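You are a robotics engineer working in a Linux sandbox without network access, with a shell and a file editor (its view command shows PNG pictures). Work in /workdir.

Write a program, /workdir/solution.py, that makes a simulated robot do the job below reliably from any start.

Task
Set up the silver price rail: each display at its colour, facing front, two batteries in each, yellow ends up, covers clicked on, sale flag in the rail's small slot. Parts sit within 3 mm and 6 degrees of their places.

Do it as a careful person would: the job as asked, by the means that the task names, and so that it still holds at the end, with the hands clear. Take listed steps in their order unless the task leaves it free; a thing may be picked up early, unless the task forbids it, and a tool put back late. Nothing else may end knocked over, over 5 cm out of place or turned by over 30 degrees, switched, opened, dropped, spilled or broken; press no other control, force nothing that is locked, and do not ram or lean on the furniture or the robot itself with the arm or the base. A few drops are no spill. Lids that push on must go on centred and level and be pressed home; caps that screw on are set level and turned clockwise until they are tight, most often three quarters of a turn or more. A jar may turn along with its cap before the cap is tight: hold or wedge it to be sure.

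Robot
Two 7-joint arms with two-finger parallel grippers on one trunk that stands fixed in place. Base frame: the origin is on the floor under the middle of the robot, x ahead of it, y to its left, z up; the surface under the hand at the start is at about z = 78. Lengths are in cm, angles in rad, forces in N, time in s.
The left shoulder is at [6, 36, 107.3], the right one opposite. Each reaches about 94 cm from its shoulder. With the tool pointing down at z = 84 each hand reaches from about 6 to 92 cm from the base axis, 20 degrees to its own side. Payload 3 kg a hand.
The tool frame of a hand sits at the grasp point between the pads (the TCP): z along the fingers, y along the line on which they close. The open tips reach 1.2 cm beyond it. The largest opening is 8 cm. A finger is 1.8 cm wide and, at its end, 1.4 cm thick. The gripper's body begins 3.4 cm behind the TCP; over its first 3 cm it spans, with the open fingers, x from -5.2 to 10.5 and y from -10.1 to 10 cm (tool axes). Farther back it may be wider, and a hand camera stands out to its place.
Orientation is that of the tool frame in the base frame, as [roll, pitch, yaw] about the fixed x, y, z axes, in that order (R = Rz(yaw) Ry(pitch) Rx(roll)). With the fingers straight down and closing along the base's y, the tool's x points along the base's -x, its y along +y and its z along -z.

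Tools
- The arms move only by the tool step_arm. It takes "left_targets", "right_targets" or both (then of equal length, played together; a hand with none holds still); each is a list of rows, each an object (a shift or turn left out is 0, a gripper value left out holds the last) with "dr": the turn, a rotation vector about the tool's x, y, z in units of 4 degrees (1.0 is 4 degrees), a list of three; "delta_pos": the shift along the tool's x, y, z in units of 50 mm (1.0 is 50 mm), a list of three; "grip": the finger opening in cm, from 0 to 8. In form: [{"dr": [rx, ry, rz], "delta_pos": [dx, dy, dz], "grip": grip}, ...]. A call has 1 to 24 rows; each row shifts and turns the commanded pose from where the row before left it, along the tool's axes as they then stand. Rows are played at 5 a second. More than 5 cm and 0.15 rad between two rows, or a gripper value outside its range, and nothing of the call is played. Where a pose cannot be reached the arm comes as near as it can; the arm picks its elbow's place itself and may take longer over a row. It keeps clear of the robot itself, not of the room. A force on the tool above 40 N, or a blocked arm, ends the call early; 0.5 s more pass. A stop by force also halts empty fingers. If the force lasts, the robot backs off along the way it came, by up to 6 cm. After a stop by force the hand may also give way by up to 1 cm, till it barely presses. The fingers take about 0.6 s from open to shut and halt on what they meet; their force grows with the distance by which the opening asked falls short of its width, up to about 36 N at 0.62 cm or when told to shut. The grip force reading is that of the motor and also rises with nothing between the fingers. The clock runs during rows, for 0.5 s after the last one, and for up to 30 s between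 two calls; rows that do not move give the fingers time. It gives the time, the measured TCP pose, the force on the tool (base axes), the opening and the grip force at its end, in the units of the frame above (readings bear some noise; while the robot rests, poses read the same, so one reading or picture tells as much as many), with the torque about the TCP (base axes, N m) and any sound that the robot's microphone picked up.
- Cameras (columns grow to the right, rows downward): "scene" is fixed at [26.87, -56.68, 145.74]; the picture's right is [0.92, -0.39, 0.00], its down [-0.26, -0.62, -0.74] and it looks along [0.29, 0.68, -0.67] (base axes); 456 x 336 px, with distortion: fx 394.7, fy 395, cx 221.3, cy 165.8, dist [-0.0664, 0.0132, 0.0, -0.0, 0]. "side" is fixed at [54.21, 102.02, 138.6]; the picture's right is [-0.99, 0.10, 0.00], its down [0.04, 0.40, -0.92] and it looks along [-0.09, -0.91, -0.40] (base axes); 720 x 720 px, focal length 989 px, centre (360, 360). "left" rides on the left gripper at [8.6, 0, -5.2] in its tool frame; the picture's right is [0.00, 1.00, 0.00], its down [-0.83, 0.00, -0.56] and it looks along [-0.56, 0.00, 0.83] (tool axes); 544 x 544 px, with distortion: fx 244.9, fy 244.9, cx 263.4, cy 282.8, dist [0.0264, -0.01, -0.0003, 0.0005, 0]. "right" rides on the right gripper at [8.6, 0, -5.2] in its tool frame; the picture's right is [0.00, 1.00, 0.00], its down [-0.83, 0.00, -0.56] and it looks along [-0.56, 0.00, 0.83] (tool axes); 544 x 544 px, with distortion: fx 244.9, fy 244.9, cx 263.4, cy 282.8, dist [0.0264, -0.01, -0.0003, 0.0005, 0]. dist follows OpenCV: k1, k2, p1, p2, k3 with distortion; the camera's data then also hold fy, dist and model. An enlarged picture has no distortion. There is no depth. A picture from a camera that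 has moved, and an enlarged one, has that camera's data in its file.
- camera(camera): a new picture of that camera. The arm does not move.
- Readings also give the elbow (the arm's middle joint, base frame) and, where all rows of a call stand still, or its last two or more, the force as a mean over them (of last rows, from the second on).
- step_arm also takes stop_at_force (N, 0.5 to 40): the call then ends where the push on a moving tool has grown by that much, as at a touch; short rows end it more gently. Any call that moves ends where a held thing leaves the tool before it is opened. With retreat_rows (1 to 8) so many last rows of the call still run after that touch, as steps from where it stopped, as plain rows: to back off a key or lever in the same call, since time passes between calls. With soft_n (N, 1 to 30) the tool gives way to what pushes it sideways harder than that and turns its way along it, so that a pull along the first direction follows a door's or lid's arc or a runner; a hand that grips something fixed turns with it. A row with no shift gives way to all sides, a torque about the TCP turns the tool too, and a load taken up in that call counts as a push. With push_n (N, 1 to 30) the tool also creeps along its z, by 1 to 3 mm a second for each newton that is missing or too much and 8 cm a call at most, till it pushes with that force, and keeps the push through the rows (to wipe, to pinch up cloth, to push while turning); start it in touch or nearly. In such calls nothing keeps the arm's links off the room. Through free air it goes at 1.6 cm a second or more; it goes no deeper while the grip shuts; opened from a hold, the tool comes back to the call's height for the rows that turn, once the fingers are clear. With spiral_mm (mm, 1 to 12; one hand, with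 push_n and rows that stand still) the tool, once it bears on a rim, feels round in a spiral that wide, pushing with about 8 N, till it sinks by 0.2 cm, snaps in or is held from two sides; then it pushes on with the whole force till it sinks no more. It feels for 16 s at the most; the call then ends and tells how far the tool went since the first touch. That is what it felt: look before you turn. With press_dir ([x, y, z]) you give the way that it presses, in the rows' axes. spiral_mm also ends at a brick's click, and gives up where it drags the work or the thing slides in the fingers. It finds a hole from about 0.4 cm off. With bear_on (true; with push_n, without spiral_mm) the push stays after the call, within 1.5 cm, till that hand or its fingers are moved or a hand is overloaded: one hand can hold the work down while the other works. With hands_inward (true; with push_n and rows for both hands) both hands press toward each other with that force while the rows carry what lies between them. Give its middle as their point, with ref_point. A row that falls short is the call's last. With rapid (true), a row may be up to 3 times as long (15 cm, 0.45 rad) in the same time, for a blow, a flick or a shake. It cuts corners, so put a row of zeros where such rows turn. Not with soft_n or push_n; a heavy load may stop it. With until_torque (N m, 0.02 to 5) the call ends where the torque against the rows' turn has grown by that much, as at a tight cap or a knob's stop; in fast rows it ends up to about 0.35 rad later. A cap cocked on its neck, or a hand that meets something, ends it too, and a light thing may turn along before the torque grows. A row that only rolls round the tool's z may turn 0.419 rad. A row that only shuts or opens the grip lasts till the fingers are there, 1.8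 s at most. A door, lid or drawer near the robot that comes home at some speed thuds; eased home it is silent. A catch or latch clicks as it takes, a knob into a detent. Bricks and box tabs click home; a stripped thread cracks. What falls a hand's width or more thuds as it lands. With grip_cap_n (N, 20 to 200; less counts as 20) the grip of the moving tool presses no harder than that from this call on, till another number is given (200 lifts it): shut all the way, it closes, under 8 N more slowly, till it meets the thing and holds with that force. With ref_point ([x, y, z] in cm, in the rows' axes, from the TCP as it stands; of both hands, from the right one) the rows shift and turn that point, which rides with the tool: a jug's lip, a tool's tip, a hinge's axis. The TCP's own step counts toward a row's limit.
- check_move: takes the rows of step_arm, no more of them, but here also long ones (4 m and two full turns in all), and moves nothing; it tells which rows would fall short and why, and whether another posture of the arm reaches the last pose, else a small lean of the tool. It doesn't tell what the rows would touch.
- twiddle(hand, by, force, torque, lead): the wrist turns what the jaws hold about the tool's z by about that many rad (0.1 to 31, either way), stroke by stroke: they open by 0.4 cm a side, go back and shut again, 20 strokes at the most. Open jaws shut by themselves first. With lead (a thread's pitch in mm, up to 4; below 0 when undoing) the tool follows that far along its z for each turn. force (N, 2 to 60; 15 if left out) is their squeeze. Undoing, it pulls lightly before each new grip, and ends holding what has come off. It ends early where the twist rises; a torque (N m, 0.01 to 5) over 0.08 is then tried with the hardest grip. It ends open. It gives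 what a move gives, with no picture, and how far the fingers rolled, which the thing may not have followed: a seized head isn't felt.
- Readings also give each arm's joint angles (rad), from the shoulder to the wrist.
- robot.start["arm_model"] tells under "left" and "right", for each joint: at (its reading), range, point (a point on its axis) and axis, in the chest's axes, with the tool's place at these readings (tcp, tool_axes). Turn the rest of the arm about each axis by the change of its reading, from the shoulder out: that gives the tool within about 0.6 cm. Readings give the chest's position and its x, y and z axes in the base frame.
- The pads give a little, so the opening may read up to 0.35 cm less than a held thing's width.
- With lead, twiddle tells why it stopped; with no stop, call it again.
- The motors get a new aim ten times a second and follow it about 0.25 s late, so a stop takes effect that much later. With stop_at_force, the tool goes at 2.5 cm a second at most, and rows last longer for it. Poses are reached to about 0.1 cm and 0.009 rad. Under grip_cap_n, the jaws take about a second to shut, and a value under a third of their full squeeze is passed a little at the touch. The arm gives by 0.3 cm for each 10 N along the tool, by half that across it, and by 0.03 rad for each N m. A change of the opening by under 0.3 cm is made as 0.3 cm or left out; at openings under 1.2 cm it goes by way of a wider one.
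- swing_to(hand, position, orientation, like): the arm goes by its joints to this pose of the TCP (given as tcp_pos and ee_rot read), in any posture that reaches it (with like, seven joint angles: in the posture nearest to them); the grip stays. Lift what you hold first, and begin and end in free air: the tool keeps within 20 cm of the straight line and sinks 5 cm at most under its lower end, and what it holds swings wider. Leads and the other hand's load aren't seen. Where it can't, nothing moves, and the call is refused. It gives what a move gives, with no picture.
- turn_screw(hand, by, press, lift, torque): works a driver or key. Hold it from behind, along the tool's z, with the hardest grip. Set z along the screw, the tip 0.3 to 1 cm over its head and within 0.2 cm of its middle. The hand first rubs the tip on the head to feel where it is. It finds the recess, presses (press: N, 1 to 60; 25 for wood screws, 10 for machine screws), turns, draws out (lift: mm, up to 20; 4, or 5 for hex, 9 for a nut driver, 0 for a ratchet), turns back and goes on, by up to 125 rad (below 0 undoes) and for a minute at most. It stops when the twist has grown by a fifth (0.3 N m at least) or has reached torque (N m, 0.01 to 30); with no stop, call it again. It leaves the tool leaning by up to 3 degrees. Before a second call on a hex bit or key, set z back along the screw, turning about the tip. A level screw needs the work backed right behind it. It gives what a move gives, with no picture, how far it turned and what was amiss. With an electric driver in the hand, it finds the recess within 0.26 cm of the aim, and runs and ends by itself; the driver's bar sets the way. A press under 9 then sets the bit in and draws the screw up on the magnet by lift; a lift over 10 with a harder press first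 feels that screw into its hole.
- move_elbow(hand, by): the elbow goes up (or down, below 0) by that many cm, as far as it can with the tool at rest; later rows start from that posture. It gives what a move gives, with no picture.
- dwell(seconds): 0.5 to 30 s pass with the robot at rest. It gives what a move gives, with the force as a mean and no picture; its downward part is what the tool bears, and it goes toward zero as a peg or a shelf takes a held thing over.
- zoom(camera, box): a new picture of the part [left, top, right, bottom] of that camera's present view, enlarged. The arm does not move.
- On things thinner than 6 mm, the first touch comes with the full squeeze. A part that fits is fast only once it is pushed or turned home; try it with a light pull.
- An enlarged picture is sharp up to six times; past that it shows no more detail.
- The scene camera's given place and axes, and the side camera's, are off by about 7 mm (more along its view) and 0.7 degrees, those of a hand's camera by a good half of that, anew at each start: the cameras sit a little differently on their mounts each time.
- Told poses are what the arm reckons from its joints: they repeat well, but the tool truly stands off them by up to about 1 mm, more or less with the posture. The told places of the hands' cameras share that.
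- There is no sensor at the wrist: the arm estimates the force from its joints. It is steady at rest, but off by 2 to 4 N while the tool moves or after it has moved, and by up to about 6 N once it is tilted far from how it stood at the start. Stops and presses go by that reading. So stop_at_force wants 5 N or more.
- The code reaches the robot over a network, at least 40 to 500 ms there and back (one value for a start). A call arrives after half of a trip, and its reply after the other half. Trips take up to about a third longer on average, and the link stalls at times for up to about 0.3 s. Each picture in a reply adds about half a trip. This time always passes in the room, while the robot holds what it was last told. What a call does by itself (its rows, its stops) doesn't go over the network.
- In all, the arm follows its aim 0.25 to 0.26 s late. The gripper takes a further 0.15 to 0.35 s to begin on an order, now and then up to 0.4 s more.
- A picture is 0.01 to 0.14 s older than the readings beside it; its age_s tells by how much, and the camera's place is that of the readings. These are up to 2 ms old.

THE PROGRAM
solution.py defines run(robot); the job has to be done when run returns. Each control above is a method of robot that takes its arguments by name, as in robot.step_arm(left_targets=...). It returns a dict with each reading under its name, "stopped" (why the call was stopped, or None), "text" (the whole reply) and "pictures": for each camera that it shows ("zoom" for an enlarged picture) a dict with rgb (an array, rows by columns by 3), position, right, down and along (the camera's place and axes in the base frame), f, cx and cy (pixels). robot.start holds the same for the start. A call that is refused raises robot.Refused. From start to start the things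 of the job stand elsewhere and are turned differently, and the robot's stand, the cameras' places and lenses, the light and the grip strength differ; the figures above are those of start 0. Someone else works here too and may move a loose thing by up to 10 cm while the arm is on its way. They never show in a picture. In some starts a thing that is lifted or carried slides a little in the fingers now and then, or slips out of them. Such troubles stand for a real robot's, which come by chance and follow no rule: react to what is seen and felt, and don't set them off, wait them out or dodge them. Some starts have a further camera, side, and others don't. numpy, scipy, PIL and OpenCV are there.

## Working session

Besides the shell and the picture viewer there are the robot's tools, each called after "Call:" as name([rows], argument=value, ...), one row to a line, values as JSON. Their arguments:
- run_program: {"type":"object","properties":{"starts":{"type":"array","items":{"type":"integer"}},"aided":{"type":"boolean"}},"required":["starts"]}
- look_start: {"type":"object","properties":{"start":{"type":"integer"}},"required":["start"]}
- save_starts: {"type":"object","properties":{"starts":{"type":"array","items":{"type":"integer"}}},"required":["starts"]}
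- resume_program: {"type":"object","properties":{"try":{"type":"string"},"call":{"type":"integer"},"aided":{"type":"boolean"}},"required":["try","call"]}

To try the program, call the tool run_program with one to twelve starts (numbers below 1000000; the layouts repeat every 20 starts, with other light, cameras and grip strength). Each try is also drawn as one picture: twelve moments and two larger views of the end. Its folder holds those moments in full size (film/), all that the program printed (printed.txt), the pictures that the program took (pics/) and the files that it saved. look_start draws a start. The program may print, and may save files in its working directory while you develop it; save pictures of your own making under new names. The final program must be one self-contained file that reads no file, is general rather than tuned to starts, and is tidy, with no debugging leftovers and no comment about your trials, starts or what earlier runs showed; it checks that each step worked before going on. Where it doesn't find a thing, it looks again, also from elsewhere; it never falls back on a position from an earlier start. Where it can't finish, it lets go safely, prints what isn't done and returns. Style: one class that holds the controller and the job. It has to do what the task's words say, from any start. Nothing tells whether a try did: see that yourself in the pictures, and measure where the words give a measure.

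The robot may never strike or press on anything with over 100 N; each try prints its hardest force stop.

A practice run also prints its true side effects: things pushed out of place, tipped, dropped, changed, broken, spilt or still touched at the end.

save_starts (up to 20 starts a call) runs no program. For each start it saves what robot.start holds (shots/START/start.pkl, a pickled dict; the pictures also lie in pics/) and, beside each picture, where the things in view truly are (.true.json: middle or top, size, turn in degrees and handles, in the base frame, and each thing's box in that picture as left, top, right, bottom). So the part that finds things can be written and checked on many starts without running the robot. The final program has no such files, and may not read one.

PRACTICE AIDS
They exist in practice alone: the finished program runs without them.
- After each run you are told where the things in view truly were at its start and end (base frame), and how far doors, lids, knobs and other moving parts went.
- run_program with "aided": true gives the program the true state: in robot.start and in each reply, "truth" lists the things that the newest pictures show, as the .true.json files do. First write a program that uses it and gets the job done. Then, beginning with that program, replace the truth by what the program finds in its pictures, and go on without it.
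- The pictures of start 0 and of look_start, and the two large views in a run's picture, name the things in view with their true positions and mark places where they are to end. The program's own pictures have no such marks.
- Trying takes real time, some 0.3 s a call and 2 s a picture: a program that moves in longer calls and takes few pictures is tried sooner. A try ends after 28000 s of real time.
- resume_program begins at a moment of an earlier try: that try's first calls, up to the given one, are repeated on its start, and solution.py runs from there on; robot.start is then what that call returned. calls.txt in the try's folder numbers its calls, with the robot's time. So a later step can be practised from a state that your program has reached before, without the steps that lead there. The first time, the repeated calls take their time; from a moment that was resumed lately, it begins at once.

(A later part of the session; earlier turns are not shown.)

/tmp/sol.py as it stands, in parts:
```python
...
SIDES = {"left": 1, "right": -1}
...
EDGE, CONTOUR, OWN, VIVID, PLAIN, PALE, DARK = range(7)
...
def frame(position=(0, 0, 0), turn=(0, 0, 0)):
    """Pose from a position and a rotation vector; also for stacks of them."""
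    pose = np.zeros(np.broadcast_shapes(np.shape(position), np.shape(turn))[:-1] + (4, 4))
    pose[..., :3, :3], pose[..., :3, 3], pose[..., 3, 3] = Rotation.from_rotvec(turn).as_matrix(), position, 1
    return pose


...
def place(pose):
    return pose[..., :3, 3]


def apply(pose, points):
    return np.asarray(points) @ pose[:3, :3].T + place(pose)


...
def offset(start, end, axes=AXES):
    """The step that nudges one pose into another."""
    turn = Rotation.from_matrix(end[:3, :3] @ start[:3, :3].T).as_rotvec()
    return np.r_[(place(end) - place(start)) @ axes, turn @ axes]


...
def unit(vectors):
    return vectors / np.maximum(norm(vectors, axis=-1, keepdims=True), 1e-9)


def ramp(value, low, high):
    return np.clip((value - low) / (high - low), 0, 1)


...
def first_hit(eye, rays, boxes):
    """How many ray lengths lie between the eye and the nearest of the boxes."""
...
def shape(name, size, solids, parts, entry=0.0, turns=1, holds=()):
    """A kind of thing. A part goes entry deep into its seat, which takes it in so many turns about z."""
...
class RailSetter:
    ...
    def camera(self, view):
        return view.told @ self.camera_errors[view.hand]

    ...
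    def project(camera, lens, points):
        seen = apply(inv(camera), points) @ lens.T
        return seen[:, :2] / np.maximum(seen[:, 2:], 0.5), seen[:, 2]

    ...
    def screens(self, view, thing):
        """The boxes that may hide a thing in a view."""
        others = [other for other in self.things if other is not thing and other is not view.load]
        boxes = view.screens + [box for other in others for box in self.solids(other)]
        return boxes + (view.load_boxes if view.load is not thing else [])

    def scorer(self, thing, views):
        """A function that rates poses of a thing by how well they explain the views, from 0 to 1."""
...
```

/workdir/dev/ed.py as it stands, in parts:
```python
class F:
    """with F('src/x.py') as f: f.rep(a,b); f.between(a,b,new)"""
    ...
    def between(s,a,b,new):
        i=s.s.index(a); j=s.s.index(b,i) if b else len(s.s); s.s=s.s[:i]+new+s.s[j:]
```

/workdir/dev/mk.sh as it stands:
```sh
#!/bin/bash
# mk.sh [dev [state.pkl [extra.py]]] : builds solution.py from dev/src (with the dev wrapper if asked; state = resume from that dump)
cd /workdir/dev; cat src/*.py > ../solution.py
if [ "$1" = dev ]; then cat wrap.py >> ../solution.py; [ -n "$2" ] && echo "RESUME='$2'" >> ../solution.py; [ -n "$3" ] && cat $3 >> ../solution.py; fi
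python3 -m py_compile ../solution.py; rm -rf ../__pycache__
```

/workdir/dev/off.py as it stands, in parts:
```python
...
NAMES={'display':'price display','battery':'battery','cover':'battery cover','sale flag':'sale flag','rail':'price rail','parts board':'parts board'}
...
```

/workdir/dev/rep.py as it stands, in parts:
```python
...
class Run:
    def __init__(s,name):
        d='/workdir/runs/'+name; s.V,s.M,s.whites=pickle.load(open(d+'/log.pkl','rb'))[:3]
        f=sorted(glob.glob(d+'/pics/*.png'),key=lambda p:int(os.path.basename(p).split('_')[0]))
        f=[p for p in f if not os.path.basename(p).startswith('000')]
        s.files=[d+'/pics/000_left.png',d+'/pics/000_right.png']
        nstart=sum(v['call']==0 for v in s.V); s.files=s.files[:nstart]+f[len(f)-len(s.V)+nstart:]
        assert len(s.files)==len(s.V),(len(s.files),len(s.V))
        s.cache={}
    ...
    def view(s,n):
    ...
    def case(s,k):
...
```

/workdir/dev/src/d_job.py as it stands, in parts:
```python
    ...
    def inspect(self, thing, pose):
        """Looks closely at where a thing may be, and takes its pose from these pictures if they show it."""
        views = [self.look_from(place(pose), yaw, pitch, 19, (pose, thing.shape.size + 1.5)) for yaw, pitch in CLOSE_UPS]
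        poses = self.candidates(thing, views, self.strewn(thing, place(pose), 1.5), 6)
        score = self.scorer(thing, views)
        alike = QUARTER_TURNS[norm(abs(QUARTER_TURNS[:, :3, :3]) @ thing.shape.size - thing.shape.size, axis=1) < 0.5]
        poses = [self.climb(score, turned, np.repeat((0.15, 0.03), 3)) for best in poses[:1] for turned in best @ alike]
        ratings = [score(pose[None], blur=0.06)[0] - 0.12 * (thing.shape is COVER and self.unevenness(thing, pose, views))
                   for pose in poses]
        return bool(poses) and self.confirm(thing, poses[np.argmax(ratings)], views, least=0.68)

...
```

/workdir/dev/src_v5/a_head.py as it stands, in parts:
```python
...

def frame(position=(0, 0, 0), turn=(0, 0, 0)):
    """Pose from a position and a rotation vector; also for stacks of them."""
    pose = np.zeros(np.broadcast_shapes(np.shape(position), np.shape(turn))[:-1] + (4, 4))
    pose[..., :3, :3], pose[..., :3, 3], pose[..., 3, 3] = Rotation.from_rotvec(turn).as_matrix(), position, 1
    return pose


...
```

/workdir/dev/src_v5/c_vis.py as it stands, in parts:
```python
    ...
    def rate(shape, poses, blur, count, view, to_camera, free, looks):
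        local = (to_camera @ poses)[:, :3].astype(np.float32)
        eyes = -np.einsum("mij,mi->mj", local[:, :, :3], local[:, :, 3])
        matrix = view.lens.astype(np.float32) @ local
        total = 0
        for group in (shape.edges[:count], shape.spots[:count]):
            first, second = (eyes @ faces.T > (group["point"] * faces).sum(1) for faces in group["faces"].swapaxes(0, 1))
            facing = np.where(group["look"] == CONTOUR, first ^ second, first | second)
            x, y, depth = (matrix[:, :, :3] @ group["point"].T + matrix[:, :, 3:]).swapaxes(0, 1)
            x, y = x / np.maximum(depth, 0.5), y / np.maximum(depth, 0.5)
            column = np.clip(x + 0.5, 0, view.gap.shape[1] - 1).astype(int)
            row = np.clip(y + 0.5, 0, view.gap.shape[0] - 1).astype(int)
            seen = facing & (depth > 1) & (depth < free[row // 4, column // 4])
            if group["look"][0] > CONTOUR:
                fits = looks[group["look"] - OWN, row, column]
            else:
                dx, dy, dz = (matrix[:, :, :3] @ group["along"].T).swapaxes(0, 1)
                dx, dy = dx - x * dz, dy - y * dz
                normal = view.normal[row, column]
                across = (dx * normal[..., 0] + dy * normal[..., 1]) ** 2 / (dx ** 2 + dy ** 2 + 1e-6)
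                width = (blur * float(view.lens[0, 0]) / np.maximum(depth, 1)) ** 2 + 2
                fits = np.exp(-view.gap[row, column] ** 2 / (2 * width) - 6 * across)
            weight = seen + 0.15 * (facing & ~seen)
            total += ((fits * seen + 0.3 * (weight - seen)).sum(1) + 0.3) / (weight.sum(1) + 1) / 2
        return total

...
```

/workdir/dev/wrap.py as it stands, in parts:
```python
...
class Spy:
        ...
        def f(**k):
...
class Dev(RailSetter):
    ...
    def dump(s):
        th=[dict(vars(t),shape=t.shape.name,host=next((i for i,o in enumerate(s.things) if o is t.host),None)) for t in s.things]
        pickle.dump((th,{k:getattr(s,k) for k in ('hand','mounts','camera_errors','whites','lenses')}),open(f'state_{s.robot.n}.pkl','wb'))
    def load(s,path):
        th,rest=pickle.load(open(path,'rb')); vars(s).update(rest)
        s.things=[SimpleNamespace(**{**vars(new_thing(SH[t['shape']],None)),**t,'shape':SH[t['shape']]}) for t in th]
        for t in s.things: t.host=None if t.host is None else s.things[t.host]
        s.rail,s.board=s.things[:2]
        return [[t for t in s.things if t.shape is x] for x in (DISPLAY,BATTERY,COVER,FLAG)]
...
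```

View /tmp/a.png

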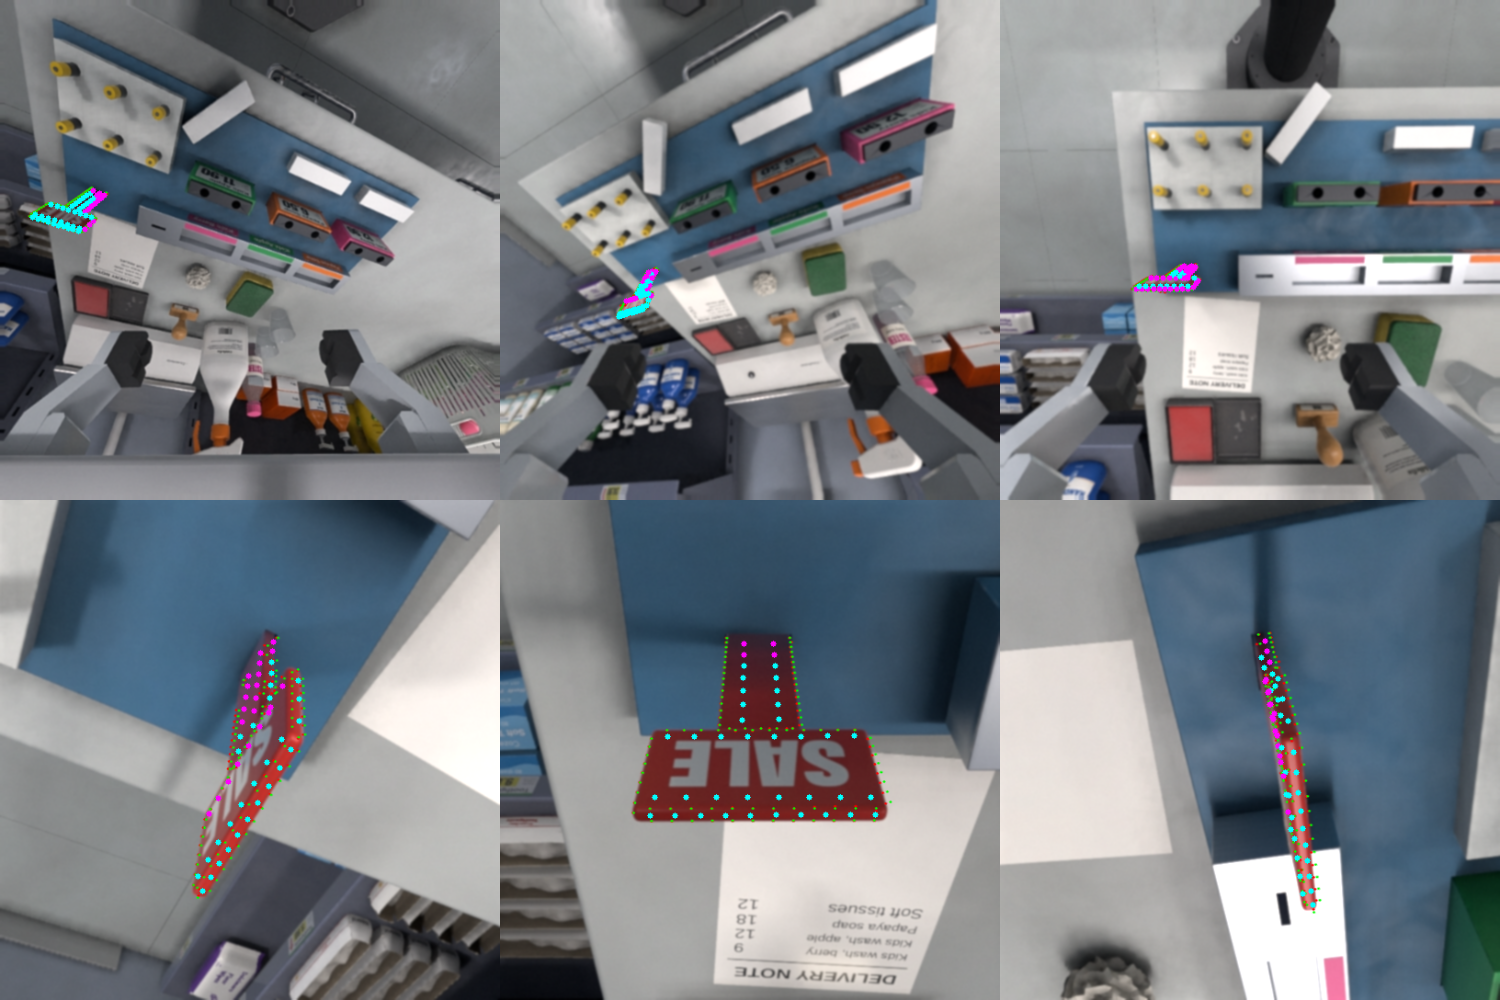

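```bash
cd /workdir/dev; cat > c1.py <<'E'
from rep import *
np.set_printoptions(precision=2,suppress=True,linewidth=200)
for name in sys.argv[1:]:
    V,M,W=pickle.load(open('/workdir/runs/'+name+'/log.pkl','rb'))[:3]
    k=next(i for i,m in enumerate(M) if m['thing'][1]=='display')
    E=M[k]['errors']; things=M[k]['things']
    print(name,[offset(np.eye(4),E[h])*np.repeat((1,100),3) for h in SIDES],place(things[0][3]),place(things[1][3]), 'f',V[2]['pic']['f'])
    res=[]
    for m in M[:k]:
        if m['pose'] is None or m['thing'][1]!='rail' or len(m['things'])<2: continue
        v=V[m['views'][0]]; p=v['pic']; told=frame(p['position'],Rotation.from_matrix(np.array([p['right'],p['down'],p['along']]).T).as_rotvec())
        res.append(offset(things[0][3],told@E[v['hand']]@inv(told)@m['pose'])*np.repeat((1,57.3),3))
    if len(sys.argv)<4: print(np.array(res))
    else: print('   rms',np.sqrt(np.mean(np.array(res)**2,0)))
E
python3 c1.py 047_start100; python3 c1.py $(ls ../runs | grep ^047); for d in ../runs/047_*; do echo $d $(grep -m6 -E "M[0-9]+ (display|sale)" $d/log.txt | grep -o "r 0\.[0-9]*" | head -4); done
```

```text
047_start100 [array([ 0.33, -0.2 , -0.28,  0.67,  0.14,  0.62]), array([-0.05, -0.09,  1.24,  0.37, -0.38,  0.57])] [62.59  1.04 80.78] [55.3  -3.44 79.41] f 244.9
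[[ 0.01 -0.02  0.04  0.01 -2.64  0.04]
 [-0.    0.02 -0.06  0.12 -1.47 -0.03]
 [-0.05 -0.09 -0.03 -0.13 -1.25 -0.12]
 [ 0.04  0.02 -0.02  0.04 -1.14  0.03]
 [ 0.11 -0.   -0.02 -0.24 -2.1   0.06]
 [-0.02 -0.01  0.07  0.11 -2.94 -0.04]
 [-0.1  -0.04  0.09 -0.22 -0.9  -0.2 ]
 [-0.04  0.    0.04  0.13 -2.02  0.14]
 [ 0.04  0.04 -0.04 -0.01 -2.02  0.15]
 [ 0.02  0.05 -0.01 -0.3  -1.7  -0.06]]
047_start100 [array([ 0.33, -0.2 , -0.28,  0.67,  0.14,  0.62]), array([-0.05, -0.09,  1.24,  0.37, -0.38,  0.57])] [62.59  1.04 80.78] [55.3  -3.44 79.41] f 244.9
   rms [0.06 0.04 0.05 0.16 1.92 0.1 ]
047_start101 [array([ 0.05, -0.49,  0.18, -0.11,  0.59,  0.4 ]), array([-0.17,  0.17,  0.46, -0.08, -0.19,  0.52])] [62.5  15.99 80.77] [55.23 11.45 79.46] f 244.9
   rms [0.04 0.02 0.06 0.25 2.02 0.1 ]
047_start102 [array([0.02, 0.03, 0.06, 0.34, 0.53, 0.12]), array([-0.22, -0.17,  0.42,  0.46,  0.06,  0.57])] [52.47  5.99 80.81] [45.21  1.47 79.49] f 244.9
   rms [0.04 0.02 0.05 0.12 1.67 0.08]
047_start103 [array([ 0.14, -0.25,  0.7 ,  0.59, -0.11,  0.19]), array([ 0.03, -0.21, -0.42,  0.08, -0.43, -0.43])] [57.51  1.06 80.93] [50.29 -3.47 79.58] f 244.9
   rms [0.06 0.11 0.22 0.24 1.71 0.11]
047_start104 [array([-0.07, -0.13,  0.14, -0.27, -0.58,  0.6 ]), array([-0.03, -0.27,  0.01,  0.27, -0.18, -0.78])] [62.5   5.9  80.89] [55.31  1.4  79.55] f 244.9
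   rms [0.05 0.03 0.04 0.12 1.67 0.17]
047_start105 [array([-0.1 ,  0.27, -0.21, -0.38,  0.08, -0.32]), array([ 0.07, -0.22,  0.48,  0.85,  0.15, -0.07])] [57.42 15.97 80.82] [50.22 11.5  79.42] f 244.9
   rms [0.09 0.04 0.07 0.17 1.25 0.19]
047_start106 [array([ 0.32,  0.12,  0.81,  0.33, -0.25,  0.2 ]), array([-0.05,  0.03,  0.03, -0.1 , -0.11, -0.01])] [57.55 16.03 80.96] [50.37 11.53 79.58] f 244.9
   rms [0.05 0.13 0.18 0.36 1.74 0.18]
047_start107 [array([ 0.02,  0.2 , -0.16,  0.75,  0.01,  0.12]), array([-0.08, -0.07, -0.04, -0.12, -0.62,  0.12])] [72.42  0.97 80.7 ] [65.12 -3.54 79.35] f 244.9
   rms [0.04 0.03 0.04 0.15 1.68 0.11]
047_start108 [array([-0.43, -0.04,  0.3 , -0.15,  0.11,  0.03]), array([-0.34, -0.14, -0.18,  0.14,  0.36,  0.15])] [62.48 11.01 80.78] [55.27  6.5  79.43] f 244.9
   rms [0.16 0.06 0.19 0.43 1.58 0.37]
047_start109 [array([ 0.05,  0.27, -0.05, -0.09,  0.46, -0.57]), array([ 0.18,  0.33,  0.24, -0.35,  0.02,  0.45])] [67.44  0.99 80.79] [60.22 -3.54 79.44] f 244.9
   rms [0.06 0.03 0.03 0.14 1.59 0.12]
047_start18 [array([-0.14,  0.33,  0.39, -0.16, -0.04, -0.54]), array([ 0.19, -0.4 ,  0.08,  0.5 , -0.67, -0.04])] [67.57 10.86 80.78] [60.39  6.35 79.53] f 244.9
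   rms [0.03 0.03 0.06 0.22 1.41 0.12]
047_start19 [array([0.46, 0.02, 0.15, 0.32, 0.61, 0.54]), array([-0.08, -0.25,  0.34,  0.64, -0.15,  0.04])] [57.47 10.98 80.87] [50.2   6.47 79.52] f 244.9
   rms [0.03 0.02 0.02 0.08 1.65 0.05]
../runs/047_start100 r 0.60 r 0.64 r 0.72 r 0.49
../runs/047_start101 r 0.66 r 0.66 r 0.73 r 0.53
../runs/047_start102 r 0.65 r 0.70 r 0.75 r 0.57
../runs/047_start103 r 0.64 r 0.69 r 0.74 r 0.56
../runs/047_start104 r 0.66 r 0.71 r 0.77 r 0.55
../runs/047_start105 r 0.63 r 0.69 r 0.75 r 0.56
../runs/047_start106 r 0.63 r 0.68 r 0.74 r 0.54
../runs/047_start107 r 0.61 r 0.65 r 0.75 r 0.53
../runs/047_start108 r 0.64 r 0.70 r 0.75 r 0.55
../runs/047_start109 r 0.67 r 0.72 r 0.78 r 0.58
../runs/047_start18 r 0.66 r 0.70 r 0.77 r 0.59
../runs/047_start19 r 0.66 r 0.71 r 0.77 r 0.56
```

```bash
cd /workdir/dev; grep -hE "M[0-9]+ .*\[[0-9]+, [0-9]+, [0-9]+(, [0-9]+)?\] r" ../runs/0[2-4]*/log.txt | grep -v "\[4, 16, 6, 18\]" | sed -E 's/ +M[0-9]+ //; s/\[[0-9, ]*\] r/r/; s/moved.*err/ err/' | sort | awk '{printf "%s | ", $0} END {print ""}' | sed 's/  */ /g' | cut -c1-6000; for d in ../runs/047_*; do echo $(grep -E "\[4, 16, 6, 18\]" $d/log.txt | sed -E 's/ +M[0-9]+ (.).*\] r (0\.[0-9]+).*/\1\2/'); done
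```

```text
battery r 0.39 FAIL | battery r 0.46 FAIL | battery r 0.46 FAIL | battery r 0.47 FAIL | battery r 0.48 FAIL | battery r 0.49 FAIL | battery r 0.50 FAIL | battery r 0.50 FAIL | battery r 0.51 FAIL | battery r 0.51 FAIL | battery r 0.53 FAIL | battery r 0.53 FAIL | battery r 0.54 FAIL | battery r 0.54 FAIL | battery r 0.54 FAIL | battery r 0.55 FAIL | battery r 0.55 FAIL | battery r 0.55 FAIL | battery r 0.55 FAIL | battery r 0.56 FAIL | battery r 0.56 FAIL | battery r 0.56 FAIL | battery r 0.57 FAIL | battery r 0.58 FAIL | battery r 0.58 FAIL | battery r 0.58 FAIL | battery r 0.59 err [ 13.82 19.53 6.35 0. 166.52 90. ] | battery r 0.59 err [ 16.65 27.75 -3. 0. 138.35 0. ] | battery r 0.61 FAIL | battery r 0.64 err [ 13.22 19.63 5.41 0. 120.53 90. ] | battery r 0.78 err [ 0.17 0.08 -0.13 0. 0.42 0. ] | battery r 0.79 err [ 0.02 0.11 -0.03 0. 90.79 90. ] | battery r 0.79 err [ 0.05 0.04 -0.02 0. 90.22 90. ] | battery r 0.79 err [ 0.08 0.1 -0.02 0. 0.36 0. ] | battery r 0.80 err [ 0.08 0.04 -0.01 0. 90.12 90. ] | battery r 0.80 err [ 0.09 0.07 0.01 0. 90.06 90. ] | battery r 0.80 err [ 0.1 0.05 -0. 0. 90.04 90. ] | battery r 0.80 err [-0.12 -0.04 -0.22 0. 90.18 90. ] | battery r 0.81 err [ 0.02 0.06 -0.02 0. 90.39 90. ] | battery r 0.81 err [ 0.02 0.12 -0.02 0. 90.26 90. ] | battery r 0.81 err [ 0.08 0.14 -0.06 0. 90.56 90. ] | battery r 0.81 err [ 0.09 0.06 -0.05 0. 90.62 90. ] | battery r 0.81 err [ 0.09 0.07 0.02 0. 89.83 90. ] | battery r 0.81 err [-0. 0.03 -0.01 0. 90.38 90. ] | battery r 0.81 err [-0.02 0.07 0.01 0. 90.27 90. ] | battery r 0.82 err [ 0.01 0.06 0.01 0. 90.35 90. ] | battery r 0.82 err [ 0.03 0.09 0.02 0. 90.49 90. ] | battery r 0.82 err [ 0.07 0.08 -0.03 0. 90.31 90. ] | battery r 0.82 err [ 0.09 0.04 0.03 0. 90.42 90. ] | battery r 0.82 err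 [ 0.1 0.07 -0.05 0. 90.79 90. ] | battery r 0.82 err [ 0.1 0.08 -0.05 0. 90.54 90. ] | battery r 0.82 err [ 0.1 0.1 -0.03 0. 90.05 90. ] | battery r 0.82 err [ 0.11 -0.01 -0.07 0. 91.17 90. ] | battery r 0.82 err [ 0.12 0.02 -0. 0. 90.08 90. ] | battery r 0.82 err [ 0.12 0.03 -0.02 0. 90.17 90. ] | battery r 0.82 err [ 0.13 0.02 0.01 0. 90.02 90. ] | battery r 0.82 err [-0.07 -0.02 0.06 0. 0.53 0. ] | battery r 0.83 err None | battery r 0.83 err [ 0.03 0.08 -0.06 0. 90.08 90. ] | battery r 0.83 err [ 0.04 0.06 -0.07 0. 91.45 90. ] | battery r 0.83 err [ 0.06 0.06 -0.01 0. 90.74 90. ] | battery r 0.83 err [ 0.06 0.09 -0.05 0. 90.31 90. ] | battery r 0.83 err [ 0.08 0.04 0. 0. 90.04 90. ] | battery r 0.83 err [ 0.09 0.02 -0.01 0. 90.23 90. ] | battery r 0.83 err [ 0.12 0.02 -0.01 0. 90.23 90. ] | battery r 0.83 err [ 0.12 0.03 -0.02 0. 90.15 90. ] | battery r 0.83 err [-0.01 0.08 -0.02 0. 0.54 0. ] | battery r 0.84 err [ 0.02 0.13 -0.06 0. 90.31 90. ] | battery r 0.84 err [ 0.03 0.09 -0.07 0. 90.07 90. ] | battery r 0.84 err [ 0.08 0.03 0.01 0. 90.11 90. ] | battery r 0.84 err [ 0.08 0.08 -0.04 0. 90.38 90. ] | battery r 0.84 err [ 0.09 0.04 -0.01 0. 90.47 90. ] | battery r 0.84 err [ 0.12 0.02 -0. 0. 90.13 90. ] | battery r 0.84 err [ 0.13 0.03 -0.01 0. 90.08 90. ] | battery r 0.85 err [ 0.02 0.07 -0.03 0. 90.36 90. ] | battery r 0.85 err [ 0.13 0. 0.01 0. 90.08 90. ] | battery r 0.85 err [ 0.14 -0.03 -0.16 0. 0.36 0. ] | battery r 0.85 err [-0.01 0.06 -0.04 0. 90.51 90. ] | battery r 0.86 err [ 0.01 0.08 -0.03 0. 90.36 90. ] | battery r 0.86 err [ 0.05 0.04 0. 0. 90.54 90. ] | battery r 0.86 err [ 0.06 0.06 -0.03 0. 90.41 90. ] | battery r 0.86 err [ 0.08 0.06 -0.01 0. 90.55 90. ] | battery r 0.88 err [ 0.04 0.04 -0.11 0. 0.18 0. ] | battery r 0.88 err [ 0.07 0.04 -0.12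 0. 0.08 0. ] | cover r 0.60 FAIL | cover r 0.62 FAIL | cover r 0.72 err [-15.16 -11.88 -7.96 -0.37 2.53 0. ] | cover r 0.72 err [-15.17 -11.92 -7.94 -0.26 2.54 0. ] | cover r 0.73 err [-15.15 -11.91 -7.95 -0.27 2.38 0. ] | cover r 0.79 err [ 0.09 0.13 -0.05 0.27 89.52 90. ] | cover r 0.81 err [ 0.06 0.07 0.04 -2.85 152.14 152. ] | cover r 0.82 err [ 0.05 0.06 0.02 -1.72 152.33 152. ] | cover r 0.83 err [ 0.01 0.08 -0.03 -0.24 89.48 90. ] | cover r 0.83 err [ 0.08 0.08 -0.08 0.24 6.65 90. ] | cover r 0.83 err [ 0.09 0.11 -0.08 0.41 5.9 90. ] | cover r 0.85 err [ 0.07 0.07 -0.03 0.72 91.37 90. ] | cover r 0.85 err [ 0.15 0.08 -0. -0.15 1.72 90. ] | cover r 0.85 err [ 0.17 -0.02 -0.1 0.28 1.88 90. ] | cover r 0.87 err [ 0.04 0.02 -0.04 0.05 90.99 90. ] | cover r 0.87 err [ 0.06 0.09 -0.05 -0.04 90.09 90. ] | cover r 0.87 err [ 0.09 0.01 -0.04 -0.16 91.54 90. ] | cover r 0.87 err [ 0.13 0.09 -0.04 0.44 1.82 90. ] | cover r 0.88 err [ 0.03 0.02 -0.02 0.17 1.43 0. ] | cover r 0.88 err [ 0.03 0.05 -0.06 -0.15 91.35 90. ] | cover r 0.88 err [ 0.04 0.05 0.04 0.67 1.08 90. ] | cover r 0.88 err [ 0.04 0.06 -0.06 -0.03 91.39 90. ] | cover r 0.88 err [ 0.05 0.06 -0.06 -0.08 91.36 90. ] | cover r 0.88 err [ 0.06 0.04 -0.09 -0.03 91.26 90. ] | cover r 0.89 err [ 0. 0.03 -0.05 0.05 1.2 0. ] | cover r 0.89 err [ 0. 0.03 -0.06 0.06 1.77 0. ] | cover r 0.89 err [ 0.01 0.01 -0.04 -1.01 19.82 21. ] | cover r 0.89 err [ 0.01 0.04 -0.07 -2.12 29.66 32. ] | cover r 0.89 err [ 0.04 0.04 -0.08 -0.04 91.35 90. ] | cover r 0.89 err [ 0.04 0.08 -0.03 -0.12 91.42 90. ] | cover r 0.89 err [ 0.05 0.01 -0.08 -0.25 89.44 90. ] | cover r 0.89 err [ 0.05 0.05 -0.07 -0.08 91.33 90. ] | cover r 0.89 err [ 0.06 0.03 -0.02 0.29 1.29 0. ] | cover r 0.89 err [ 0.06 0.05 -0.06 0.48 90.72 90. ] | cover r 0.89 err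 [ 0.06 -0.03 -0.01 0.45 1.51 0. ] | cover r 0.89 err [ 0.08 0.03 -0.06 0.16 90.16 90. ] | cover r 0.89 err [ 0.1 0.07 -0.05 0.25 0.99 0. ] | cover r 0.89 err [ 0.17 -0.02 -0.04 0.07 1.33 90. ] | cover r 0.89 err [ 0.17 -0.02 -0.09 0.13 1.21 90. ] | cover r 0.89 err [-0. 0.05 -0.06 0.02 1.65 0. ] | cover r 0.89 err [-0.01 0.01 -0.03 -1.01 19.15 21. ] | cover r 0.89 err [-0.01 0.1 -0.05 -0.25 91.2 90. ] | cover r 0.89 err [-0.02 0.03 -0.05 -0.05 1.55 0. ] | cover r 0.90 err [ 0.02 0.03 -0.04 0.07 1.24 0. ] | cover r 0.90 err [ 0.02 0.06 -0.07 0.76 90.21 90. ] | cover r 0.90 err [ 0.03 0.07 -0.05 0.36 89
d0.60 d0.64 d0.72 s0.49 s0.47 s0.39
d0.66 d0.66 d0.73 s0.53 b0.64 b0.64 b0.56 b0.57 b0.57 b0.55 c0.84 c0.82 c0.72
d0.65 d0.70 d0.75 s0.57 b0.68 b0.66 b0.62 b0.60 b0.60 b0.58 c0.89 c0.87 c0.80
d0.64 d0.69 d0.74 s0.56 b0.66 b0.66 b0.62 b0.60 b0.59 b0.57 c0.89 c0.87 c0.84
d0.66 d0.71 d0.77 s0.55 b0.68 b0.65 b0.64 b0.62 b0.60 b0.58 c0.85 c0.84 c0.82
d0.63 d0.69 d0.75 s0.56 b0.68 b0.64 b0.61 b0.60 b0.59 b0.57 c0.86 c0.87 c0.82
d0.63 d0.68 d0.74 s0.54 b0.64 b0.64 b0.60 b0.59 b0.58 b0.58 c0.89 c0.86 c0.81
d0.61 d0.65 d0.75 s0.53 b0.63 b0.58 b0.59 b0.59 b0.57 b0.60 c0.85 c0.81 c0.79
d0.64 d0.70 d0.75 s0.55 b0.63 b0.65 b0.63 b0.61 b0.60 b0.59 c0.85 c0.84 c0.79
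d0.67 d0.72 d0.78 s0.58 b0.67 b0.67 b0.62 b0.62 b0.61 b0.62 c0.84 c0.85 c0.81
d0.66 d0.70 d0.77 s0.59 b0.72 b0.67 b0.64 b0.61 b0.60 b0.59 c0.87 c0.86 c0.83
d0.66 d0.71 d0.77 s0.56 b0.67 b0.67 b0.63 b0.62 b0.60 b0.60 c0.87 c0.86 c0.83
```

```bash
cd /workdir/dev; cat > c2.py <<'E'
# flag spots: hue/sat against viewing angle
from rep import *
rows=[]
for name in sys.argv[1:]:
    R=Run(name)
    for k,m in enumerate(R.M):
        if m['thing'][1]!='sale flag' or (m['pose'] is None and len(m['views'])<4): continue
        c,th,vs,r=R.case(k)
        th.pose=r['pose'] if r['pose'] is not None else th.pose
        for v in vs:
            if v.lens[0,0]<300: continue
            cam=c.camera(v); S=th.shape.spots; eye=apply(inv(th.pose),place(cam))
            cos=(unit(eye-S['point'])*S['faces'][:,0]).sum(1); w=apply(th.pose,S['point']); px,d=c.project(cam,v.lens,w)
            seen=(cos>0)&(first_hit(place(cam),w-place(cam),c.screens(v,th))>0.97)&((px>0)&(px<543)).all(1)
            for p,co in zip(px[seen].round().astype(int),cos[seen]): rows.append((co,(v.hsv[0][p[1],p[0]]+180)%360-180,v.hsv[1][p[1],p[0]]))
rows=np.array(rows)
for a in np.arange(0,1,0.1):
    r=rows[(rows[:,0]>a)&(rows[:,0]<=a+0.1)]
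    if len(r): print('%.1f'%a,len(r),'hue',np.percentile(r[:,1],(10,25,50,75,90)).round(),'sat',np.percentile(r[:,2],(10,25,50,75,90)).round(2))
E
python3 c2.py 047_start100 047_start101 047_start107 047_start18
```

```text
0.0 57 hue [-150. -125.  -14.   -7.    1.] sat [0.21 0.28 0.34 0.45 0.65]
0.1 78 hue [-122.  -35.  -12.    1.    2.] sat [0.07 0.23 0.39 0.5  0.61]
0.2 9 hue [-6. -3. -1.  2.  3.] sat [0.44 0.45 0.47 0.48 0.53]
0.3 69 hue [-122.  -36.  -15.   -7.   -1.] sat [0.31 0.41 0.53 0.59 0.65]
0.4 211 hue [-16.  -7.  -2.   0.   1.] sat [0.49 0.58 0.64 0.69 0.71]
0.5 328 hue [-2. -1. -0.  1.  2.] sat [0.61 0.63 0.68 0.7  0.72]
0.6 256 hue [-1.  1.  1.  2.  3.] sat [0.63 0.66 0.69 0.74 0.75]
0.7 189 hue [0. 1. 2. 2. 2.] sat [0.63 0.68 0.72 0.75 0.76]
0.8 147 hue [1. 2. 2. 2. 3.] sat [0.67 0.7  0.74 0.76 0.77]
```

```bash
cd /workdir/dev; cat off.py | head -30; cat ed.py; cat > c3.py <<'E'
# ratings of logged multi-view measurements under the present code (true ones and false ones)
from rep import *
import re
out={}
for name in sys.argv[2:]:
    R=Run(name)
    for k,m in enumerate(R.M):
        if len(m['views'])<3: continue
        c,th,vs,r=R.case(k)
        pose=r['pose'] if r['pose'] is not None else th.pose
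        new=c.scorer(th,vs)(pose[None],blur=0.06)[0]
        T=[t for t in r['truth'] if t['name']==NAMES[th.shape.name]] if r['truth'] else None
        good='?' if not T else ('T' if min(norm(place(pose)-t['centre']) for t in T)<0.8 else 'F')
        out.setdefault((th.shape.name,'wide' if vs[0].lens[0,0]<300 else 'near',good),[]).append(new)
pickle.dump(out,open(sys.argv[1],'wb'))
for k in sorted(out): print(k,len(out[k]),np.percentile(out[k],(0,10,50,90,100)).round(2))
E
RUNS="047_start100 047_start107 047_start101 047_start18 $(cd ../runs; ls -d 031_* 04[0-6]_* | tr '\n' ' ')"; echo $RUNS > runs.txt; cat runs.txt; time python3 c3.py /tmp/old.pkl $RUNS
```

```text
import sys,pickle,time,numpy as np,cv2
from types import SimpleNamespace
src=''.join(open('/workdir/dev/src/'+f).read() for f in ('a_head.py','b_ctl.py','c_vis.py','d_job.py') if __import__('os').path.exists('/workdir/dev/src/'+f))
open('/tmp/sol.py','w').write(src); sys.path.insert(0,'/tmp')
from sol import *
np.set_printoptions(precision=2,suppress=True,linewidth=200)
NAMES={'display':'price display','battery':'battery','cover':'battery cover','sale flag':'sale flag','rail':'price rail','parts board':'parts board'}
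def err(th,truth):
    T=[t for t in truth if t['name']==NAMES[th.shape.name]]
    if not T: return None
    t=min(T,key=lambda t:norm(place(th.pose)-t['centre']))
    return np.r_[place(th.pose)-t['centre'],(np.degrees(heading(th.pose))-t['yaw']-90+90)%180-90,np.degrees(np.arccos(min(1,th.pose[2,2])))]
def draw(s,view,things,k=1,window=0.05):
    im=np.clip(view.image*170,0,255).astype(np.uint8)[...,::-1]; im=cv2.resize(im,None,fx=k,fy=k,interpolation=cv2.INTER_CUBIC)
    for th in things:
        m=s.match(th,th.pose,view,window)
        if not m: continue
        px,_=s.project(s.camera(view),view.lens,apply(th.pose,m.points))
        for a,b in zip(px,m.pixels):
            cv2.circle(im,tuple(((b+.5)*k*16-8).astype(int).tolist()),12,(0,0,255),-1,cv2.LINE_AA,4)
            cv2.circle(im,tuple(((a+.5)*k*16-8).astype(int).tolist()),12,(0,255,0),-1,cv2.LINE_AA,4)
    return im
class F:
    """with F('src/x.py') as f: f.rep(a,b); f.between(a,b,new)"""
    def __init__(s,p): s.p='/workdir/dev/'+p
    def __enter__(s): s.s=open(s.p).read(); return s
    def __exit__(s,e,*a):
        if e is None: open(s.p,'w').write(s.s)
    def rep(s,a,b):
        assert a in s.s,a
        s.s=s.s.replace(a,b,1)
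    def between(s,a,b,new):
        i=s.s.index(a); j=s.s.index(b,i) if b else len(s.s); s.s=s.s[:i]+new+s.s[j:]
047_start100 047_start107 047_start101 047_start18 031_start10 031_start11 031_start12 031_start13 031_start14 031_start15 031_start16 031_start17 031_start2 031_start4 031_start7 031_start8 040_start3 041_start3 042_start3 043_start3 044_start3 045_start3 046_start3
('battery', 'near', '?') 1 [0.83 0.83 0.83 0.83 0.83]
('battery', 'near', 'F') 27 [0.43 0.49 0.57 0.6  0.62]
('battery', 'near', 'T') 36 [0.78 0.8  0.82 0.85 0.88]
('battery', 'wide', '?') 18 [0.55 0.56 0.6  0.65 0.72]
('battery', 'wide', 'T') 72 [0.54 0.58 0.61 0.66 0.67]
('cover', 'near', 'F') 5 [0.61 0.62 0.72 0.73 0.73]
('cover', 'near', 'T') 67 [0.79 0.85 0.89 0.93 0.95]
('cover', 'wide', '?') 9 [0.72 0.78 0.83 0.86 0.87]
('cover', 'wide', 'T') 36 [0.74 0.79 0.84 0.88 0.89]
('display', 'near', '?') 1 [0.82 0.82 0.82 0.82 0.82]
('display', 'near', 'T') 1 [0.75 0.75 0.75 0.75 0.75]
('display', 'wide', '?') 12 [0.6  0.62 0.66 0.75 0.77]
('display', 'wide', 'T') 36 [0.61 0.63 0.7  0.77 0.78]
('rail', 'wide', 'F') 3 [0.7 0.7 0.7 0.7 0.7]
('sale flag', 'near', '?') 3 [0.68 0.68 0.69 0.7  0.7 ]
('sale flag', 'wide', '?') 6 [0.37 0.42 0.52 0.56 0.59]
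('sale flag', 'wide', 'T') 12 [0.54 0.55 0.56 0.57 0.58]
real	2m4.888s
user	2m0.369s
sys	0m1.772s
```

```bash
cd /workdir/dev; python3 - <<'E'
from ed import F
with F('src/c_vis.py') as f:
    f.between('''            first, second = (eyes @ faces.T > (group''','''            x, y, depth = (matrix''','''            first, second = (eyes @ faces.T - (group["point"] * faces).sum(1) for faces in group["faces"].swapaxes(0, 1))
''')
    f.between('''            seen = facing & (depth > 1)''','''        return total''','''            seen = (depth > 1) & (depth < free[row // 4, column // 4])
            if group["look"][0] > CONTOUR:
                facing = ramp(first / norm(eyes, axis=1, keepdims=True), 0.15, 0.45)  # at a slant, faces mirror
                fits = looks[group["look"] - OWN, row, column]
            else:
                facing = np.where(group["look"] == CONTOUR, first * second < 0, np.maximum(first, second) > 0)
                dx, dy, dz = (matrix[:, :, :3] @ group["along"].T).swapaxes(0, 1)
                dx, dy = dx - x * dz, dy - y * dz
                normal = view.normal[row, column]
                across = (dx * normal[..., 0] + dy * normal[..., 1]) ** 2 / (dx ** 2 + dy ** 2 + 1e-6)
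                width = (blur * float(view.lens[0, 0]) / np.maximum(depth, 1)) ** 2 + 2
                fits = np.exp(-view.gap[row, column] ** 2 / (2 * width) - 6 * across)
            weight = facing * np.where(seen, 1, 0.15)
            total += ((weight * np.where(seen, fits, 0.3)).sum(1) + 0.3) / (weight.sum(1) + 1) / 2
''')
E
python3 c3.py /tmp/new.pkl $(cat runs.txt)
```

```text
('battery', 'near', '?') 1 [0.89 0.89 0.89 0.89 0.89]
('battery', 'near', 'F') 27 [0.42 0.47 0.54 0.6  0.62]
('battery', 'near', 'T') 36 [0.8  0.82 0.85 0.88 0.93]
('battery', 'wide', '?') 18 [0.59 0.6  0.64 0.73 0.74]
('battery', 'wide', 'T') 72 [0.6  0.61 0.64 0.73 0.75]
('cover', 'near', 'F') 5 [0.61 0.61 0.72 0.72 0.72]
('cover', 'near', 'T') 67 [0.8  0.85 0.89 0.93 0.95]
('cover', 'wide', '?') 9 [0.72 0.77 0.82 0.86 0.87]
('cover', 'wide', 'T') 36 [0.74 0.79 0.83 0.87 0.89]
('display', 'near', '?') 1 [0.83 0.83 0.83 0.83 0.83]
('display', 'near', 'T') 1 [0.82 0.82 0.82 0.82 0.82]
('display', 'wide', '?') 12 [0.61 0.61 0.7  0.77 0.77]
('display', 'wide', 'T') 36 [0.61 0.62 0.71 0.78 0.8 ]
('rail', 'wide', 'F') 3 [0.7 0.7 0.7 0.7 0.7]
('sale flag', 'near', '?') 3 [0.73 0.73 0.75 0.77 0.77]
('sale flag', 'wide', '?') 6 [0.37 0.42 0.52 0.58 0.61]
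('sale flag', 'wide', 'T') 12 [0.57 0.57 0.58 0.59 0.6 ]
```

```bash
cd /workdir/dev; cat > c4.py <<'E'
from rep import *
for name in sys.argv[1:]:
    R=Run(name)
    for k,m in enumerate(R.M):
        if m['thing'][1]!='sale flag': continue
        c,th,vs,r=R.case(k)
        pose=r['pose'] if r['pose'] is not None else th.pose
        if vs[0].lens[0,0]<300: vs=[R.view(n) for n in range(2,12)]
        for v in vs: v.load=getattr(v,'load',None)
        print(name,k,place(pose),'%.2f'%pose[2,2],np.array([c.scorer(th,[v])(pose[None],blur=0.06)[0] for v in vs]))
E
python3 c4.py 047_start100 047_start107 047_start101 047_start103; grep -hE "sale flag" ../runs/047_start10[17]/log.txt | cut -c1-110
```

```text
047_start100 26 [ 61.92 -23.59  83.34] 1.00 [0.72 0.3  0.72 0.58 0.65 0.63 0.33 0.29 0.3  0.3 ]
047_start100 27 [ 62.85 -24.26  82.2 ] 1.00 [0.76 0.3  0.42 0.55 0.04 0.59 0.24 0.3  0.3  0.3 ]
047_start100 28 [54.51  4.81 83.31] 1.00 [0.2  0.57 0.25 0.19 0.16 0.17 0.52 0.27 0.13 0.2 ]
047_start100 29 [ 61.86 -23.47  83.62] 1.00 [0.66 0.86 0.74 0.74]
047_start100 30 [ 61.97 -23.48  83.49] 1.00 [0.59 0.86 0.73 0.73]
047_start100 31 [ 61.75 -23.43  83.55] 1.00 [0.75 0.75 0.76 0.82]
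047_start107 26 [ 71.76 -23.53  83.25] 1.00 [0.65 0.3  0.72 0.63 0.58 0.68 0.53 0.42 0.3  0.3 ]
047_start107 168 [ 71.61 -23.57  83.36] 1.00 [0.86]
047_start107 169 [ 71.59 -23.56  83.39] 1.00 [0.84]
047_start107 170 [ 73.17 -17.01  95.51] 1.00 [0.87]
047_start107 172 [ 72.41 -14.13  88.86] 1.00 [0.84]
047_start107 174 [ 72.34 -14.05  88.07] 1.00 [0.85]
047_start107 176 [ 72.42 -14.08  85.63] 1.00 [0.82]
047_start107 177 [ 72.47 -14.07  85.59] 1.00 [0.85]
047_start101 26 [61.78 -8.46 83.53] 1.00 [0.76 0.29 0.78 0.72 0.75 0.56 0.59 0.37 0.3  0.3 ]
047_start101 171 [61.7  -8.58 83.47] 1.00 [0.9]
047_start101 172 [61.66 -8.59 83.47] 1.00 [0.89]
047_start101 173 [63.29  3.93 95.79] 1.00 [0.92]
047_start101 175 [62.49  0.98 88.94] 1.00 [0.91]
047_start101 177 [62.52  0.9  88.14] 1.00 [0.91]
047_start101 179 [62.54  0.93 85.67] 1.00 [0.9]
047_start101 180 [62.67  0.92 85.66] 1.00 [0.91]
047_start103 26 [ 57.08 -23.63  83.18] 1.00 [0.76 0.29 0.77 0.66 0.35 0.66 0.57 0.39 0.3  0.3 ]
047_start103 174 [ 56.88 -23.42  83.39] 1.00 [0.8]
047_start103 175 [ 56.8  -23.41  83.57] 1.00 [0.83]
047_start103 176 [ 58.19 -16.89  95.83] 1.00 [0.84]
047_start103 178 [ 57.61 -13.85  89.11] 1.00 [0.83]
047_start103 180 [ 57.59 -13.81  88.29] 1.00 [0.83]
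047_start103 182 [ 57.43 -13.95  88.18] 1.00 [0.83]
047_start103 184 [ 57.55 -13.84  88.29] 1.00 [0.82]
047_start103 186 [ 57.63 -13.86  85.77] 1.00 [0.81]
047_start103 187 [ 57.59 -13.86  85.78] 1.00 [0.83]
   M26 sale flag  [4, 16, 6, 18] r 0.53 moved [ 0.16 -0.04 -0.06  0.15 -1.75 -2.09] err None 
FIT sale flag [61.78 -8.46 83.53] call 310 l passes 0 at [0.   0.   4.92] way [ 0.  0. -1.] cl [ 0. -1.  0.] c
   M171 sale flag  [312] r 0.90 moved [-0.08 -0.12 -0.06 -0.17 -2.62  0.33] err None 
   M172 sale flag  [314] r 0.89 moved [-0.04 -0.01 -0.   -0.01  0.19  0.25] err None 
   M173 sale flag HELD [319] r 0.92 moved [-0.01  0.02  0.01  0.03  0.16  0.23] err None [-0.36 -0.03  4.89]
   M175 sale flag HELD [323] r 0.91 moved [ 0.    0.   -0.    0.03  0.08  0.04] err None [-0.35 -0.03  4.89]
   M177 sale flag HELD [325] r 0.92 moved [-0.    0.   -0.    0.   -0.07 -0.04] err None [-0.35 -0.03  4.89]
   M179 sale flag HELD [327] r 0.90 moved [-0.   -0.   -0.01 -0.03 -0.3  -0.23] err None [-0.36 -0.03  4.88]
   M180 sale flag  [330] r 0.91 moved [ 0.17 -0.02 -0.01  0.03  0.98 -0.  ] err None 
   M26 sale flag  [4, 16, 6, 18] r 0.53 moved [ 0.15  0.08 -0.02  0.4  -1.33 -1.66] err None 
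FIT sale flag [ 71.76 -23.53  83.25] call 305 r passes 0 at [0.   0.   4.92] way [ 0.  0. -1.] cl [0. 1. 0.] c
   M168 sale flag  [309] r 0.86 moved [-0.15 -0.04  0.11 -0.34 -3.04  1.56] err None 
   M169 sale flag  [311] r 0.84 moved [-0.02  0.01  0.03 -0.03 -0.25  0.17] err None 
   M170 sale flag HELD [316] r 0.87 moved [-0.03  0.07  0.02  0.03  0.12 -0.02] err None [-0.37  0.01  4.9 ]
   M172 sale flag HELD [320] r 0.84 moved [ 0.    0.    0.01 -0.04  0.   -0.08] err None [-0.37  0.01  4.91]
   M174 sale flag HELD [322] r 0.85 moved [-0.01 -0.   -0.01 -0.01 -0.48 -0.13] err None [-0.39  0.01  4.89]
   M176 sale flag HELD [324] r 0.82 moved [-0.03  0.   -0.01 -0.05 -0.45  0.07] err None [-0.42  0.01  4.88]
   M177 sale flag  [327] r 0.85 moved [ 0.1  -0.03 -0.08  0.23 -0.14 -0.1 ] err None 
```

```bash
cd /workdir/dev; sed -i 's/self.confirm(thing, poses\[np.argmax(ratings)\], views, least=0.68)/self.confirm(thing, poses[np.argmax(ratings)], views, least=0.66)/' src/d_job.py; grep -n "least=0.6" src/d_job.py; ./mk.sh dev
```

```text
68:        return bool(poses) and self.confirm(thing, poses[np.argmax(ratings)], views, least=0.66)
293:        self.locate(part, [self.look(self.box(part))], LOOSE, least=0.68)
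```

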